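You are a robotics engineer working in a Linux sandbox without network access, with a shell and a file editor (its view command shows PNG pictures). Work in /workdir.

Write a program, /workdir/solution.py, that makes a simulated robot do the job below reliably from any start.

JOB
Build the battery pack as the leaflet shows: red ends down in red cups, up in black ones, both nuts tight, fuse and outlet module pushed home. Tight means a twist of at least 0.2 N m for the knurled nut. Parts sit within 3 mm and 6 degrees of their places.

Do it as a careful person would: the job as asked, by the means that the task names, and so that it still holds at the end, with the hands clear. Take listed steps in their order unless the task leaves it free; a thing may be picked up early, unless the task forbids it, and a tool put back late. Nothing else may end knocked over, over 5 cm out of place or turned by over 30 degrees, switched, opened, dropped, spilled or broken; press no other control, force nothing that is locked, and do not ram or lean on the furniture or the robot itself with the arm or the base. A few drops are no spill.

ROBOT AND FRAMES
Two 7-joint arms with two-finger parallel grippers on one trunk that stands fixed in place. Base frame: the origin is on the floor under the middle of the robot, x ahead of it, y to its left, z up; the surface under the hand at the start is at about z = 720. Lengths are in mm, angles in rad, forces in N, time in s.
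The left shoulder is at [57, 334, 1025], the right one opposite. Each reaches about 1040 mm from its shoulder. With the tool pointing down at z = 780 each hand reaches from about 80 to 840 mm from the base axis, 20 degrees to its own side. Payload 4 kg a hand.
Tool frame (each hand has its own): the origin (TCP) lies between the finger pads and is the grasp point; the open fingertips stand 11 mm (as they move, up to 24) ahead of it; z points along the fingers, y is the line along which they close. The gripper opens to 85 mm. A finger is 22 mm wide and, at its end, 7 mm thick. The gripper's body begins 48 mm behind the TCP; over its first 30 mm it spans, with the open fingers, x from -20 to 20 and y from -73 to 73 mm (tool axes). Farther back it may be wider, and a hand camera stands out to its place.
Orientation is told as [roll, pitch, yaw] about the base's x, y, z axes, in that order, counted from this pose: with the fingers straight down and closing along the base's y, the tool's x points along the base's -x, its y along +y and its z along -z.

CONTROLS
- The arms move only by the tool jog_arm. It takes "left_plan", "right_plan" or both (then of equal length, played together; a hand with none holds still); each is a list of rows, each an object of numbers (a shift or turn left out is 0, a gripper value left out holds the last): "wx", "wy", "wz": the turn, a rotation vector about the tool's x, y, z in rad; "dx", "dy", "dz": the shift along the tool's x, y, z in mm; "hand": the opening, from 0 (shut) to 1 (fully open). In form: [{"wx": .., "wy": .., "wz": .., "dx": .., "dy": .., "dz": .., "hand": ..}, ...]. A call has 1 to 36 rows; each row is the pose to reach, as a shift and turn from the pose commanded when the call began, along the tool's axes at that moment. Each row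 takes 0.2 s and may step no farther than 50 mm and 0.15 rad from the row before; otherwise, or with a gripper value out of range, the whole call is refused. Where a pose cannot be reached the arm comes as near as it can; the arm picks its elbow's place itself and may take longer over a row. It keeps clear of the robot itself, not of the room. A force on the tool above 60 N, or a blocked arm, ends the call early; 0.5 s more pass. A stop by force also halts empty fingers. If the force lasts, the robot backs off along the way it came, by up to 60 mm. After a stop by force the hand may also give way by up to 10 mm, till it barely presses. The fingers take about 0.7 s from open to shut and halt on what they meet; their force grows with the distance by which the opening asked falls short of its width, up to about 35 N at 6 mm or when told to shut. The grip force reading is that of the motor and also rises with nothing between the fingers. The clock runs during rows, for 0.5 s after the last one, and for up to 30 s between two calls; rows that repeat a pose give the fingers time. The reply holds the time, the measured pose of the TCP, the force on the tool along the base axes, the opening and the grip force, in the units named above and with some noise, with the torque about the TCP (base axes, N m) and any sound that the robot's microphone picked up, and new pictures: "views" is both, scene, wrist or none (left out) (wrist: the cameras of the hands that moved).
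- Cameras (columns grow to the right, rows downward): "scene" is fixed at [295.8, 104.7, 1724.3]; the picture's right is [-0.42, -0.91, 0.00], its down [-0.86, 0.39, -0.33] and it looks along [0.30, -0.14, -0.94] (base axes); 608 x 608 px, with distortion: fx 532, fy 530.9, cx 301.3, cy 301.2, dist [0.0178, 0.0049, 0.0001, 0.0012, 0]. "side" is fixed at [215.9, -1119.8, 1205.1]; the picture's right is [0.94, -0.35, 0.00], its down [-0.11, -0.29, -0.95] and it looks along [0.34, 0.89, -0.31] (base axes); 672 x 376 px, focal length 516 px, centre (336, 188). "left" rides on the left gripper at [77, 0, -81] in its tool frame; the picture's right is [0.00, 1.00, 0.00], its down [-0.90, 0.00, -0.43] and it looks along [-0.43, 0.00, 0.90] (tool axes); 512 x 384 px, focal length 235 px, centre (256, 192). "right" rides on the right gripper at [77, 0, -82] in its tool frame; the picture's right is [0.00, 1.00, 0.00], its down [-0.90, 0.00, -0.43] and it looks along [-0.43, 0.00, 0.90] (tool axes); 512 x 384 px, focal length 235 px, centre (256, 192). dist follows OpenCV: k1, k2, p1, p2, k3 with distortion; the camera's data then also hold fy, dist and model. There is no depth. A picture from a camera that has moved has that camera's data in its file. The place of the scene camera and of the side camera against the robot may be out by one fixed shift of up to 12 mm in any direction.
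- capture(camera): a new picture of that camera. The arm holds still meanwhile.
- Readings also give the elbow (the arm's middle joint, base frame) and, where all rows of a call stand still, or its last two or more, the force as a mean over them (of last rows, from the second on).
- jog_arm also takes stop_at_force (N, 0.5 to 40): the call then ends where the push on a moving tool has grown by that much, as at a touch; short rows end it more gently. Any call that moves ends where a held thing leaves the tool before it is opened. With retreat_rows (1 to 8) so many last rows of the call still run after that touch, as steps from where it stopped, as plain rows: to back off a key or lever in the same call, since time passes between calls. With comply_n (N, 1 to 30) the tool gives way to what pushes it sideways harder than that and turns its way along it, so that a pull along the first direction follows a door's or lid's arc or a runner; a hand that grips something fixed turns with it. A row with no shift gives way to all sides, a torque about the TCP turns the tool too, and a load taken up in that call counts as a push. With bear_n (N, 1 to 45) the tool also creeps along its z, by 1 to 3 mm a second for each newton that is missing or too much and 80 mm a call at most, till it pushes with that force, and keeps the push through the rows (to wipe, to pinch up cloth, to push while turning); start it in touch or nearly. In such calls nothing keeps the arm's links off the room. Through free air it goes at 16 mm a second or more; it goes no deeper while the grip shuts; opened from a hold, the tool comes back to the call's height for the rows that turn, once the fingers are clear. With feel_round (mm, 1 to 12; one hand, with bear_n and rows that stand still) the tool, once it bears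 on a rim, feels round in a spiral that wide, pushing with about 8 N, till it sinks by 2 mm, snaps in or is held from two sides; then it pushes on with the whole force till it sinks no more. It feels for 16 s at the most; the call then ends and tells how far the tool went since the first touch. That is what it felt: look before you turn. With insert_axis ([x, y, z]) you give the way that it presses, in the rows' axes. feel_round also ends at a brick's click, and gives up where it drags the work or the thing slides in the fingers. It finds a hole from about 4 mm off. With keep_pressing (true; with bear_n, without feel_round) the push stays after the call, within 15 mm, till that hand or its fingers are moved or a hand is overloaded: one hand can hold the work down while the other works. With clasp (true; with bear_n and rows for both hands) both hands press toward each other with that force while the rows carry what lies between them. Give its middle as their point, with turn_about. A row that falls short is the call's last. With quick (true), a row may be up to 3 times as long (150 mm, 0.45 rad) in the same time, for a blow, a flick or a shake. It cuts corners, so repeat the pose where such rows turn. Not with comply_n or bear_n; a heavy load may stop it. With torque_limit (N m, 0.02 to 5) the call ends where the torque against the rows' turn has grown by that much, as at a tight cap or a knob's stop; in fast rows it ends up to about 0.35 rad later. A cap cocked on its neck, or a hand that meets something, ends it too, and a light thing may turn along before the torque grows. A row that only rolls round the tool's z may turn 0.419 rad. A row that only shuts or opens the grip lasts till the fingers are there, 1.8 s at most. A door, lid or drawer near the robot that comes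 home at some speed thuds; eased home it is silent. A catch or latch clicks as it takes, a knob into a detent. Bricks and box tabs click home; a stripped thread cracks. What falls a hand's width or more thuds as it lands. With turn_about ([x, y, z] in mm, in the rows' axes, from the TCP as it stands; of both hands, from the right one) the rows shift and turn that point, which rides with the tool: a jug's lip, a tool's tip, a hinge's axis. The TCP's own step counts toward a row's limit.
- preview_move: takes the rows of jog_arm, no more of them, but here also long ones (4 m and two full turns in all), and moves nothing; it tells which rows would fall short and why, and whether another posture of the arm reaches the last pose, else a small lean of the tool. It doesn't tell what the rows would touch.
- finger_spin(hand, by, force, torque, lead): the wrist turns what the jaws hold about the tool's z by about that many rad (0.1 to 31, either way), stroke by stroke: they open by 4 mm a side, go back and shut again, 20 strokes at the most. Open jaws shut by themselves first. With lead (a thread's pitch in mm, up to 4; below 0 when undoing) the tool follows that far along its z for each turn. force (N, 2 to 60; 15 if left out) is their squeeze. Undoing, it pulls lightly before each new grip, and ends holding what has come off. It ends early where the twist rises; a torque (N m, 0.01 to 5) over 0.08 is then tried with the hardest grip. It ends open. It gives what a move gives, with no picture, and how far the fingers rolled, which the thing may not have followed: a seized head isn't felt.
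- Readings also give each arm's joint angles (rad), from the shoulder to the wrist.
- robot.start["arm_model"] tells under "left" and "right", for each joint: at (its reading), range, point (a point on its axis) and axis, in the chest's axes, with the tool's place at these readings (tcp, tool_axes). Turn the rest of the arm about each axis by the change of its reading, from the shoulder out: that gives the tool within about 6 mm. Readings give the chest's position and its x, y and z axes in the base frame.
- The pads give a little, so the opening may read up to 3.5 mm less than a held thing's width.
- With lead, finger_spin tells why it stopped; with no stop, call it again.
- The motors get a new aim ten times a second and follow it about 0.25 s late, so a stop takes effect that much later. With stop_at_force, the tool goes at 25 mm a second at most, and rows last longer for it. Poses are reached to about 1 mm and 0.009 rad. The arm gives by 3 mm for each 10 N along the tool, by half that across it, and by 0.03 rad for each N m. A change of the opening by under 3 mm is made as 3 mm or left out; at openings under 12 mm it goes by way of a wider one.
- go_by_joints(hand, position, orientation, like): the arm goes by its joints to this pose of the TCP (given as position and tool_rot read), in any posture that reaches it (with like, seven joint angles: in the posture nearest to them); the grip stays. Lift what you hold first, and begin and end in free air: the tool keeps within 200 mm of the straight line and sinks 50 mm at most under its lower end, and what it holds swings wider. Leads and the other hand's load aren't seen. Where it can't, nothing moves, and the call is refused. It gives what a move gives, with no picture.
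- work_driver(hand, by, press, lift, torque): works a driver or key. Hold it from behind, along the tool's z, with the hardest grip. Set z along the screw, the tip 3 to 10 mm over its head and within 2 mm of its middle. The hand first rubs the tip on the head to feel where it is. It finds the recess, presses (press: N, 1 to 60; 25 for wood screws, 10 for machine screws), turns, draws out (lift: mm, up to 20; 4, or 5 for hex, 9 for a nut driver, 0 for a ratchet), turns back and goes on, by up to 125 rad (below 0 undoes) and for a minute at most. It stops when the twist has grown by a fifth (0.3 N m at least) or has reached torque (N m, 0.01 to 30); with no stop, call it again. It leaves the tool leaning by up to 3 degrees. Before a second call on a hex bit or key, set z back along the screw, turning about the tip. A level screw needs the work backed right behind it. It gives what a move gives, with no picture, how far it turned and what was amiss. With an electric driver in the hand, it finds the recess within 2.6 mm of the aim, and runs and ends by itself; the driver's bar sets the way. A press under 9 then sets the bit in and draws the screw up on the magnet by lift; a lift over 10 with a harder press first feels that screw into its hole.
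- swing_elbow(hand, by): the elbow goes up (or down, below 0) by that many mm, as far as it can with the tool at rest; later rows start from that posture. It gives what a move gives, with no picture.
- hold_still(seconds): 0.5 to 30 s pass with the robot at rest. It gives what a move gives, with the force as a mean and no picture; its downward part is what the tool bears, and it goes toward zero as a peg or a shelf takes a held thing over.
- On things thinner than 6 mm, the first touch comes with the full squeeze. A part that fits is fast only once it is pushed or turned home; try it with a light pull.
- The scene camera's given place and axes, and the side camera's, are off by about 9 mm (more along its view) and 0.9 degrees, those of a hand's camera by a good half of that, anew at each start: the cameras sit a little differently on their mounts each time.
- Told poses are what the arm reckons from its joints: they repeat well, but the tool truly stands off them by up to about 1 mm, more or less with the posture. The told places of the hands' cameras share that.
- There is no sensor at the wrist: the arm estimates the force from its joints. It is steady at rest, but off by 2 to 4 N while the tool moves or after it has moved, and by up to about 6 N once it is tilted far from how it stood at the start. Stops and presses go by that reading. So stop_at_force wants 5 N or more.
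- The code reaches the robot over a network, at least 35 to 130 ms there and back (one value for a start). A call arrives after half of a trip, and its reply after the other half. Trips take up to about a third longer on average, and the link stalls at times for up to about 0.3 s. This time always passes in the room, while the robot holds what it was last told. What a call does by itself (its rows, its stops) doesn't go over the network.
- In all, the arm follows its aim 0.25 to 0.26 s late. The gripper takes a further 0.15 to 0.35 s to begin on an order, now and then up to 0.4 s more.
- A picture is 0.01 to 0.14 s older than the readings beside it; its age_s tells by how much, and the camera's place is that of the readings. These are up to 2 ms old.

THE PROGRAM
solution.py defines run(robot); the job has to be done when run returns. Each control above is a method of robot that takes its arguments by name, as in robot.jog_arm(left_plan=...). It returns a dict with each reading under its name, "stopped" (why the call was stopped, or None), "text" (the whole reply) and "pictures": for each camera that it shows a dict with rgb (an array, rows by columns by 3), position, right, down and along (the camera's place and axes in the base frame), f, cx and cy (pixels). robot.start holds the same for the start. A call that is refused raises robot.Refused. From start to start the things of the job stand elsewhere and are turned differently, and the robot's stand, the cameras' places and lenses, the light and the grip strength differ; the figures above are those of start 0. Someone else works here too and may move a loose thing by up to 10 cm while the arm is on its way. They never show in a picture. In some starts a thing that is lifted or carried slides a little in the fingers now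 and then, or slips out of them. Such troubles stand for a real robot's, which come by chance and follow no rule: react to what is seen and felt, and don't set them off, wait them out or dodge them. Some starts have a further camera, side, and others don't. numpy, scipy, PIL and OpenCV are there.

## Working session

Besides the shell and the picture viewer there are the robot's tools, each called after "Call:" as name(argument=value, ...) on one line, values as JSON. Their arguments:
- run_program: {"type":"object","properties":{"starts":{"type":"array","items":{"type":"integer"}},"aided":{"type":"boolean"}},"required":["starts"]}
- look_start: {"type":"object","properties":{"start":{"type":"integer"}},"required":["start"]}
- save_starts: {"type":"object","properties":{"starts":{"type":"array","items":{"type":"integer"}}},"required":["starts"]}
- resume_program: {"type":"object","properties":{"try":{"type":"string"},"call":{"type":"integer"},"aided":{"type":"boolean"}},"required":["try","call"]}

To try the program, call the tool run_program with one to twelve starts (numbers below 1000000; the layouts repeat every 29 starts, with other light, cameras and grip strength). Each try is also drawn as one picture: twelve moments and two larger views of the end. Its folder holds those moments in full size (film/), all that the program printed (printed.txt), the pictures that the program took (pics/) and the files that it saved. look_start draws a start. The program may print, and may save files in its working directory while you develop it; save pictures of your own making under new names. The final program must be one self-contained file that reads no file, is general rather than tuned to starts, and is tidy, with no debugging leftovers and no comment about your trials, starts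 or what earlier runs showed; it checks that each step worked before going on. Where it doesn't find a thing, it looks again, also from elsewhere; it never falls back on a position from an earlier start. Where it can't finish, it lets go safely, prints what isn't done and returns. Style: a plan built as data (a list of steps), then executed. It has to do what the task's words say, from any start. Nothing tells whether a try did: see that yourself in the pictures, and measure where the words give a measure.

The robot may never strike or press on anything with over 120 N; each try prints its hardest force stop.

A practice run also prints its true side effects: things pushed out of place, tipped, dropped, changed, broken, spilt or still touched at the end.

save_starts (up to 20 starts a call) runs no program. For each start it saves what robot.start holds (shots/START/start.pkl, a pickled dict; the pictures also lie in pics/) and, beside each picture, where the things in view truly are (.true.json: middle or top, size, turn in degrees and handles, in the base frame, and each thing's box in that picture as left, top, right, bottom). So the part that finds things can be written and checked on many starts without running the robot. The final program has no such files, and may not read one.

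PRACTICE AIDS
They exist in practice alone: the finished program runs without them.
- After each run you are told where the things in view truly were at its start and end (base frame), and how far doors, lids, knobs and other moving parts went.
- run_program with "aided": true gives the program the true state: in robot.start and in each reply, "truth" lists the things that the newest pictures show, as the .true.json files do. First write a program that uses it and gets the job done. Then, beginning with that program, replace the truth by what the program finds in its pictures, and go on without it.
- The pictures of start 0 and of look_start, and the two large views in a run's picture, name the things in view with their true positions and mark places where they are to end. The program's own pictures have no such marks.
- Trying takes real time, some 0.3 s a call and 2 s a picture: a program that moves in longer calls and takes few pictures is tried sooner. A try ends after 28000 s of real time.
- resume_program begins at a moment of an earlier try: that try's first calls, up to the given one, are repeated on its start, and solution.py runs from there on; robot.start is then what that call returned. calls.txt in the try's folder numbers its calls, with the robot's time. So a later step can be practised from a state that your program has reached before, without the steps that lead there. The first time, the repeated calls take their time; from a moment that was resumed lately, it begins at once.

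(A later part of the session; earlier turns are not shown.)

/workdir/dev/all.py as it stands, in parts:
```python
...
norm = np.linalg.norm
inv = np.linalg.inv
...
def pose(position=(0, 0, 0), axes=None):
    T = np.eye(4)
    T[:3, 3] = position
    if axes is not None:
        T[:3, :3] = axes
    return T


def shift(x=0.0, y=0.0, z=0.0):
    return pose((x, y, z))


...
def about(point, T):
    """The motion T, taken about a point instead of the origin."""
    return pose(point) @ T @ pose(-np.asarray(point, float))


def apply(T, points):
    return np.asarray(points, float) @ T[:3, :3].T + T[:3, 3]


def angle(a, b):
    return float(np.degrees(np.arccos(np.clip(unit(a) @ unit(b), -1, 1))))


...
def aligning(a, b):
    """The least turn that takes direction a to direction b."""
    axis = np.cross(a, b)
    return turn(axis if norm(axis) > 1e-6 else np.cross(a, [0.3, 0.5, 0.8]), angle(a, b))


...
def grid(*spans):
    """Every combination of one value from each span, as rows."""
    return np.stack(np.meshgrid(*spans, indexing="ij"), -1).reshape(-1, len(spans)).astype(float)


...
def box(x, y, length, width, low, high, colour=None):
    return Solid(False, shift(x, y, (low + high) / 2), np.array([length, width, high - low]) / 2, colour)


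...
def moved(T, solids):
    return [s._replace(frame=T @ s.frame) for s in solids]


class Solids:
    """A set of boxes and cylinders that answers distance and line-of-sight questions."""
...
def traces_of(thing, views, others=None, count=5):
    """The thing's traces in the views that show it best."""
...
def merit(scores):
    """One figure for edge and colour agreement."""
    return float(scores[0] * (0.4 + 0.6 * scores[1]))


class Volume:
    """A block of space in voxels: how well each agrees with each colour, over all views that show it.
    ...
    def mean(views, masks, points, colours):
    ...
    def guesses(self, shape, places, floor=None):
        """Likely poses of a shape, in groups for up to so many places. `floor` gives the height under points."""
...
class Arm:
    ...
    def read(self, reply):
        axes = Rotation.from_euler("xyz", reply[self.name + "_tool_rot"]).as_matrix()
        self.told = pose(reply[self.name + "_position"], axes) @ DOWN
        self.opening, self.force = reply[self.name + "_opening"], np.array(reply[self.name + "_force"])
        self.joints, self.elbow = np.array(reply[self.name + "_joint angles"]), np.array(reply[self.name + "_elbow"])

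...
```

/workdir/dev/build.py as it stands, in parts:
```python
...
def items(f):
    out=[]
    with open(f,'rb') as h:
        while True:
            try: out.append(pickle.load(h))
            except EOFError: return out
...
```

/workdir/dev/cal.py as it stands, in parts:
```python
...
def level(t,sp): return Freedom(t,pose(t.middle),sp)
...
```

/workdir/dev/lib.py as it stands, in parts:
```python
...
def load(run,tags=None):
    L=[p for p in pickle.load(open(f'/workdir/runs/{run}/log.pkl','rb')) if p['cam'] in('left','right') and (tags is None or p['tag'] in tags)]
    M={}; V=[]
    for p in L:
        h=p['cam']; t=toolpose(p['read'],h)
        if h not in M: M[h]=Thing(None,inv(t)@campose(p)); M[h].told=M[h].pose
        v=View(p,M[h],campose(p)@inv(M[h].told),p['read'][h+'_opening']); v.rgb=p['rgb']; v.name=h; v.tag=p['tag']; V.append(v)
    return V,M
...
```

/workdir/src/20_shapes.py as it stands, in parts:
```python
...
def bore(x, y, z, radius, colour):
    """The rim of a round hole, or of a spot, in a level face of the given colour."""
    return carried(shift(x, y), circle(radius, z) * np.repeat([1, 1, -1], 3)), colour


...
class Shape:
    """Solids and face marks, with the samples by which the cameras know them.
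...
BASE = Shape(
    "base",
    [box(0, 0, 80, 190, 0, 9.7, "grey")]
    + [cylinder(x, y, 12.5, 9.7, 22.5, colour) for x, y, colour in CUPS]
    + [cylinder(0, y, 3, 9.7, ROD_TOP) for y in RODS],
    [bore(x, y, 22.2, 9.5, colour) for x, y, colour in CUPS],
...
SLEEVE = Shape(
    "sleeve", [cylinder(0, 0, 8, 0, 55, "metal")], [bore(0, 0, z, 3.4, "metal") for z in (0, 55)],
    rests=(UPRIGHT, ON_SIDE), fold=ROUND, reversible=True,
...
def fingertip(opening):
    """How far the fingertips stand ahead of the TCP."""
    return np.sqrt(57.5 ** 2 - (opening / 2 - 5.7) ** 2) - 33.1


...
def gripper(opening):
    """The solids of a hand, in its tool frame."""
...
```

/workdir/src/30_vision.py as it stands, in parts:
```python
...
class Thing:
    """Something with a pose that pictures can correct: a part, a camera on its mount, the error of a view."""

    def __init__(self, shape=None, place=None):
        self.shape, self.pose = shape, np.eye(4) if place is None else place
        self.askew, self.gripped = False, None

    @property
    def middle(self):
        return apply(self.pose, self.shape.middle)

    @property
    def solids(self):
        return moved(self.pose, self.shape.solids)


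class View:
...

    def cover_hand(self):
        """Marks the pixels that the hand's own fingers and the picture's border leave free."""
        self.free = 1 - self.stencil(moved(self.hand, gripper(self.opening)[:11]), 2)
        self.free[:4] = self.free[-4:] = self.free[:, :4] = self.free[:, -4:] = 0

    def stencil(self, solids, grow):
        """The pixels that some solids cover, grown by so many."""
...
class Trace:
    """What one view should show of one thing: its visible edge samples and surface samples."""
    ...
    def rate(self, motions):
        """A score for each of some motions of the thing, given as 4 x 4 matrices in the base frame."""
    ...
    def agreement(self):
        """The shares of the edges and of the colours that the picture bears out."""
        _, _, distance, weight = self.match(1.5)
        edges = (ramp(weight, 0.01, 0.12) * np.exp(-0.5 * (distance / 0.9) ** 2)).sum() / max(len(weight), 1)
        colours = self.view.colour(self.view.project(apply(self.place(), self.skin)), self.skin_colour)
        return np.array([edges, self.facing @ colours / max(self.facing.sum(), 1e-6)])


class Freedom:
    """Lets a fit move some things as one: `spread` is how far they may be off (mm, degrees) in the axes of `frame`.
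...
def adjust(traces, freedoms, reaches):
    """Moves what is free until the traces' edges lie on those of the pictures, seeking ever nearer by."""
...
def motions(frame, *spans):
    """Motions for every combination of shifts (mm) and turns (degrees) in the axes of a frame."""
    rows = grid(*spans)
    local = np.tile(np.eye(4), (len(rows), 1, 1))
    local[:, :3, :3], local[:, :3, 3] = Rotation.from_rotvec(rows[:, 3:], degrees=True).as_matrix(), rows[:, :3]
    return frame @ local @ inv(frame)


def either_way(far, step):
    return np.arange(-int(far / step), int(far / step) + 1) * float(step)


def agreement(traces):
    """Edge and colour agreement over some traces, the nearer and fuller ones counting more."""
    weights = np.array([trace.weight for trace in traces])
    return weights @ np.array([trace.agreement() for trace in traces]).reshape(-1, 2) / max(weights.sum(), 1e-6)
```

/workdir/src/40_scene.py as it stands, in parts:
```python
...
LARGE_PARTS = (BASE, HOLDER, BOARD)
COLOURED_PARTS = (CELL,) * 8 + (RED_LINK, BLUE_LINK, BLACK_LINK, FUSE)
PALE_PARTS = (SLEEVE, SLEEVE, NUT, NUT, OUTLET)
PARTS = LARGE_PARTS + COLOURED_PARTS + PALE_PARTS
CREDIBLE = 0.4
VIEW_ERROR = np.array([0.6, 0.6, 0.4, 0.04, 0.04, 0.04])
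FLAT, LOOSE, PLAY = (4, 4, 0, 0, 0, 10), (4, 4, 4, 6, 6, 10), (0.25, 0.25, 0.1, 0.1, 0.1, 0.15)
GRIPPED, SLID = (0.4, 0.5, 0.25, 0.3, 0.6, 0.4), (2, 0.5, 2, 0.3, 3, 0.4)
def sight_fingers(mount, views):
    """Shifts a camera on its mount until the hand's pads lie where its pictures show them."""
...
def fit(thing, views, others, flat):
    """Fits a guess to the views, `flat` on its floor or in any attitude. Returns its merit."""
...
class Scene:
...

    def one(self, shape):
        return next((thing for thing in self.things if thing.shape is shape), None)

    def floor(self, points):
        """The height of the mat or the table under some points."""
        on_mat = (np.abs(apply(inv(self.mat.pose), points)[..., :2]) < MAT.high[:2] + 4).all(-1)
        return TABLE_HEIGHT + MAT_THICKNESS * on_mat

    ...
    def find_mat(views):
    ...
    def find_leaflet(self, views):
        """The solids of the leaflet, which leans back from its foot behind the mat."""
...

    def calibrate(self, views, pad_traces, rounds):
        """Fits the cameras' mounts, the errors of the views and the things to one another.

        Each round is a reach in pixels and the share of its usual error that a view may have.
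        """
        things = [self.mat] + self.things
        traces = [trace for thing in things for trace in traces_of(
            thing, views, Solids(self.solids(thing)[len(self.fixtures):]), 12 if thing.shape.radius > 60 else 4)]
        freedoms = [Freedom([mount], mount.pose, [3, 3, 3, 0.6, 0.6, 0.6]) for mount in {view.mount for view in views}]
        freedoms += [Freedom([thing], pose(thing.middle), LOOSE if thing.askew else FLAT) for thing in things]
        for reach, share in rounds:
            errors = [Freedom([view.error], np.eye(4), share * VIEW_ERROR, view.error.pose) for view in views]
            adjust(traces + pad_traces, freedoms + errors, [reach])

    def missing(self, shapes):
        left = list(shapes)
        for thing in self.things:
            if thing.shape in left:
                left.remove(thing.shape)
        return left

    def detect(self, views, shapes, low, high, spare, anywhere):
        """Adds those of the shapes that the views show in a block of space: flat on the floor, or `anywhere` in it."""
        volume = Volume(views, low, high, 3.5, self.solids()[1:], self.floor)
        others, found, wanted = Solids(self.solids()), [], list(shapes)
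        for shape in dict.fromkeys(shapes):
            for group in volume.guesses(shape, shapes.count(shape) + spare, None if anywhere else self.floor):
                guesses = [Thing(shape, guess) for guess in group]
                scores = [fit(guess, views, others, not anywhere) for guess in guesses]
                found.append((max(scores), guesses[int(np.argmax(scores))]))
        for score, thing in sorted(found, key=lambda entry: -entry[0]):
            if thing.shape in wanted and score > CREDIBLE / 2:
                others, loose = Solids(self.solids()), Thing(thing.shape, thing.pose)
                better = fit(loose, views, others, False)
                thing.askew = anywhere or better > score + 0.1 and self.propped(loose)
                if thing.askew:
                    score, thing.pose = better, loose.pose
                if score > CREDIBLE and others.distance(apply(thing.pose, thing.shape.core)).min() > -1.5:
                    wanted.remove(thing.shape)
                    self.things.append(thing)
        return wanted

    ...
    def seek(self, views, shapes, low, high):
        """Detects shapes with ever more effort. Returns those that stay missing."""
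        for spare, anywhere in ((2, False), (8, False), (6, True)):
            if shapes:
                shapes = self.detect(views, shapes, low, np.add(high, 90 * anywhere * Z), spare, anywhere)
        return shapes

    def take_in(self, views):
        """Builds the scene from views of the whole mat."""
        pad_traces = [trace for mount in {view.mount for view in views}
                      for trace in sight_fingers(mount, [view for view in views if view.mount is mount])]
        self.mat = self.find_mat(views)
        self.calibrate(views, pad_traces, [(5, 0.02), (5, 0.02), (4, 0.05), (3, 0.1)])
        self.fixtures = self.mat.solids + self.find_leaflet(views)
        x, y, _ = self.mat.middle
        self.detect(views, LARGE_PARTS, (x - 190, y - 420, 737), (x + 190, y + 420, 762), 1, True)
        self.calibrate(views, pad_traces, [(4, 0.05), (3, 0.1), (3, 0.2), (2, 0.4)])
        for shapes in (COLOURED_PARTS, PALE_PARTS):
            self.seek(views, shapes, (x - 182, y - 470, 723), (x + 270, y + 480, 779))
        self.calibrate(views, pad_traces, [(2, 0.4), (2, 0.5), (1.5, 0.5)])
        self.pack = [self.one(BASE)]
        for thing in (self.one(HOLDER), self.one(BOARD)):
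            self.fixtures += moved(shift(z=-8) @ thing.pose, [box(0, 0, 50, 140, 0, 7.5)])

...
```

View /workdir/v/s.png

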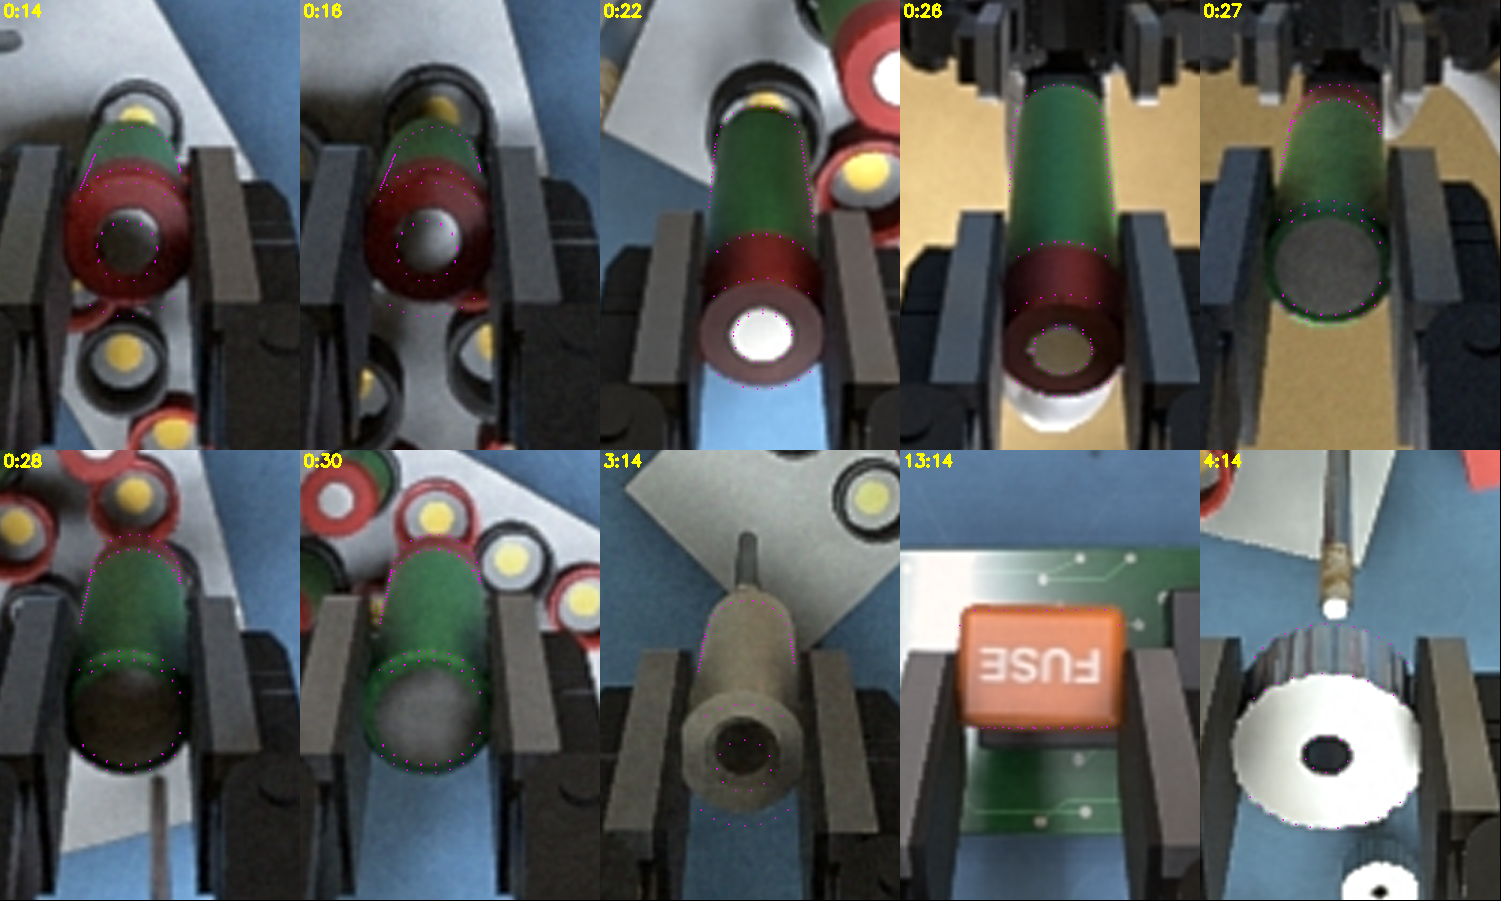

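```bash
cd /workdir; python - <<'E'
def sub(f,a,b):
    s=open(f).read(); assert s.count(a)==1,(f,a,s.count(a)); open(f,'w').write(s.replace(a,b))
def cut(f,a,b,new):
    s=open(f).read(); i=s.index(a); j=s.index(b,i) if b else len(s); open(f,'w').write(s[:i]+new+s[j:])
sub('src/20_shapes.py','[bore(0, 0, z, 3.4, "metal") for z in (0, 55)]','[bore(0, 0, z, 4, "metal") for z in (0, 55)]')
sub('src/30_vision.py','self.askew, self.gripped = False, None','self.askew, self.gripped, self.seat = False, None, None')
sub('src/30_vision.py','''    def cover_hand(self):
        """Marks the pixels that the hand's own fingers and the picture's border leave free."""
        self.free = 1 - self.stencil(moved(self.hand, gripper(self.opening)[:11]), 2)
''','''    def cover_hand(self, load=()):
        """Marks the pixels that the hand's own fingers, the solids of its load and the picture's border leave free."""
        self.free = 1 - self.stencil(moved(self.hand, gripper(self.opening)[:11] + list(load)), 2)
''')
f='src/40_scene.py'
sub(f,'''CREDIBLE = 0.4
''','''STAND_HEIGHT = 8.0
CREDIBLE = 0.4
''')
cut(f,'    def calibrate(self, views','    def missing','''    def calibrate(self, views, pad_traces, rounds):
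        """Fits the errors of the views, the things and, given traces of the pads, the cameras' mounts to one another.

        Each round is a reach in pixels and the share of its usual error that a view may have.
        """
        traces = [trace for thing in [self.mat] + self.things for trace in traces_of(
            thing, views, Solids(self.solids(thing)[len(self.fixtures):]), 12 if thing.shape.radius > 60 else 4)]
        mounts = {trace.view.mount for trace in pad_traces}
        freedoms = [Freedom([mount], mount.pose, [3, 3, 3, 0.6, 0.6, 0.6]) for mount in mounts]
        groups = [[thing] for thing in [self.mat] + self.loose] + [self.pack] * bool(self.pack)
        freedoms += [Freedom(group, pose(group[0].middle), LOOSE if group[0].askew else FLAT) for group in groups]
        for reach, share in rounds:
            errors = [Freedom([view.error], np.eye(4), share * VIEW_ERROR, view.error.pose) for view in views]
            adjust(traces + pad_traces, freedoms + errors, [reach])

''')
sub(f,'''    def one(self, shape):''','''    @property
    def loose(self):
        return [thing for thing in self.things if thing not in self.pack]

    def one(self, shape):''')
cut(f,'    def missing(self','    def detect','''    def missing(self, shapes, held=()):
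        left = list(shapes)
        for thing in self.things + list(held):
            if thing.shape in left:
                left.remove(thing.shape)
        return left

''')
cut(f,'    def take_in(self',None,'''    def level(self, thing):
        """Sets a thing that was fitted in any attitude flat on the mat or on a stand, if it all but lies so."""
        place = about(thing.pose[:3, 3], aligning(thing.pose[:3, 2], Z)) @ thing.pose
        for rise in self.floor(thing.middle) + np.array([0, STAND_HEIGHT]) - place[2, 3]:
            if abs(rise) < 2.5 and angle(thing.pose[:3, 2], Z) < 1.5:
                thing.pose, thing.askew = shift(z=rise) @ place, False

    def set_up(self, views):
        """Finds the mat and the leaflet. Returns the traces of the pads, by which the cameras' mounts are fitted."""
        pad_traces = [trace for mount in {view.mount for view in views}
                      for trace in sight_fingers(mount, [view for view in views if view.mount is mount])]
        self.mat = self.find_mat(views)
        if self.mat:
            self.calibrate(views, pad_traces, [(5, 0.02), (5, 0.02), (4, 0.05), (3, 0.1)])
            self.fixtures = self.mat.solids + self.find_leaflet(views)
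        return pad_traces

    def review(self, views):
        """Forgets the loose things that new views do not bear out, and finds the pack again."""
        self.calibrate(views, [], [(3, 0.4), (2, 0.5)])
        for thing in self.loose:
            if fit(thing, views, Solids(self.solids(thing)), not thing.askew) < CREDIBLE:
                self.things.remove(thing)
        if self.pack:
            base = self.pack[0]
            whole = Shape("pack", [solid for thing in self.pack for solid in moved(thing.seat, thing.shape.solids)], fold=1, step=6)
            others, found = Solids(self.solids(*self.pack)), [Thing(whole, base.pose)]
            scores = [fit(found[0], views, others, True)]
            if scores[0] < CREDIBLE:
                volume = Volume(views, base.middle - [230, 230, 53], base.middle + [230, 230, 70], 4, others.items[1:], self.floor)
                found += [Thing(whole, guess) for group in volume.guesses(whole, 2, self.floor) for guess in group]
                scores += [fit(guess, views, others, True) for guess in found[1:]]
            base.pose = found[int(np.argmax(scores))].pose
            self.tidy_pack()

    def take_in(self, views, held):
        """Builds or renews the scene from views of the whole mat. The parts in the hands are not sought."""
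        pad_traces = []
        if self.mat:
            self.review(views)
        else:
            pad_traces = self.set_up(views)
        if not self.mat:
            return
        x, y, _ = self.mat.middle
        if self.missing(LARGE_PARTS, held):
            self.detect(views, self.missing(LARGE_PARTS, held), (x - 190, y - 460, 737), (x + 230, y + 460, 762), 1, True)
            self.calibrate(views, pad_traces, [(4, 0.05), (3, 0.1), (3, 0.2), (2, 0.4)])
            for thing in self.loose:
                if thing.shape in LARGE_PARTS and thing.askew:
                    self.level(thing)
                    if not thing.askew and thing.pose[2, 3] > self.floor(thing.middle) + 4:
                        self.fixtures += moved(shift(z=-STAND_HEIGHT) @ thing.pose, [box(0, 0, 50, 140, 0, 7.5)])
        if not self.pack and self.one(BASE):
            self.join(self.one(BASE), np.eye(4))
        for shapes in (COLOURED_PARTS, PALE_PARTS):
            self.seek(views, self.missing(shapes, held), (x - 182, y - 470, 723), (x + 270, y + 480, 779))
        self.calibrate(views, pad_traces, [(2, 0.4), (2, 0.5), (1.5, 0.5)])

    def join(self, thing, seat):
        """Makes a thing a part of the pack, at a pose in the frame of the pack's base."""
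        thing.seat = seat
        self.pack.append(thing)

    def tidy_pack(self):
        for thing in self.pack[1:]:
            thing.pose = self.pack[0].pose @ thing.seat

    def follow(self, view, things, hiding=()):
        """Corrects the pose of some things, as one but for their play, from a new view. Returns its merit."""
        def traces():
            made = [Trace(view, thing, Solids(self.solids(thing) + list(hiding))) for thing in things]
            return [trace for trace in made if len(trace.rows) >= 10]

        self.tidy_pack()
        frame, seen = pose(np.mean([thing.middle for thing in things], 0)), traces()
        if not seen:
            return 0.0
        near, swing = either_way(6, 1.5), either_way(2, 1) * 40 / max(40, things[0].shape.radius)
        trials = motions(frame, near, near, [0], [0], [0], swing)
        scores = sum(len(trace.rows) * trace.rate(trials) for trace in seen)
        if scores.max() > 1.15 * scores[len(scores) // 2]:
            for thing in things:
                thing.pose = trials[scores.argmax()] @ thing.pose
            seen = traces()
        freedoms = [Freedom([view.error], np.eye(4), VIEW_ERROR), Freedom(things, frame, LOOSE if things[0].askew else FLAT)]
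        freedoms += [Freedom([thing], pose(thing.middle), PLAY) for thing in things[1:]]
        adjust(seen, freedoms, [3, 2, 1.5, 1.5])
        return merit(np.average([trace.agreement() for trace in seen], 0, [len(trace.rows) for trace in seen]))

    def follow_load(self, view, load):
        """Corrects the pose of a held part in the tool frame, also where it has clearly slid. Returns its merit."""
        frame, others = shift(z=fingertip(view.opening) - 8), Solids(self.solids())

        def settle(start, spread):
            guess = Thing(load.shape, start)
            adjust([Trace(view, guess, others, True)], [Freedom([guess], frame, spread)], [2, 1.5, 1.5])
            return merit(Trace(view, guess, others, True).agreement()), guess.pose

        score, load.pose = settle(load.gripped, GRIPPED)
        spans = either_way(8, 1), [0], either_way(12, 1), [0], either_way(16, 2), [0]
        slides, trials = grid(*spans) / [8, 1, 12, 1, 12, 1], motions(frame, *spans)
        ratings = Trace(view, Thing(load.shape, load.gripped), others, True).rate(view.hand @ trials @ inv(view.hand))
        ratings *= 1 - 0.15 * norm(slides, axis=1)
        best = score + 0.1
        for _ in range(3):
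            i = ratings.argmax()
            ratings[norm(slides - slides[i], axis=1) < 0.3] = 0
            better, place = settle(trials[i] @ load.gripped, SLID)
            if better > max(best + 0.06 * norm(slides[i]), CREDIBLE):
                best, score, load.pose = better, better, place
        if best == score:
            load.gripped = load.pose
        return score

    def bears_out(self, view, thing):
        """Whether a view shows a thing where it is thought to be; None where it cannot tell."""
        trace = Trace(view, thing, Solids(self.solids(thing)))
        if trace.share < 0.4 or len(trace.rows) < 15:
            return None
        return merit(trace.agreement()) > 0.12 or trace.agreement()[1] > 0.6

    def gone(self, view):
        """The loose things that a view should show well, and does not."""
        for thing in self.loose:
            local = apply(inv(view.frame), thing.middle)
            if norm(local) < 330 and local[2] > 0.7 * norm(local) and self.bears_out(view, thing) is False:
                yield thing
''')
E
```

```text
(no output)
```

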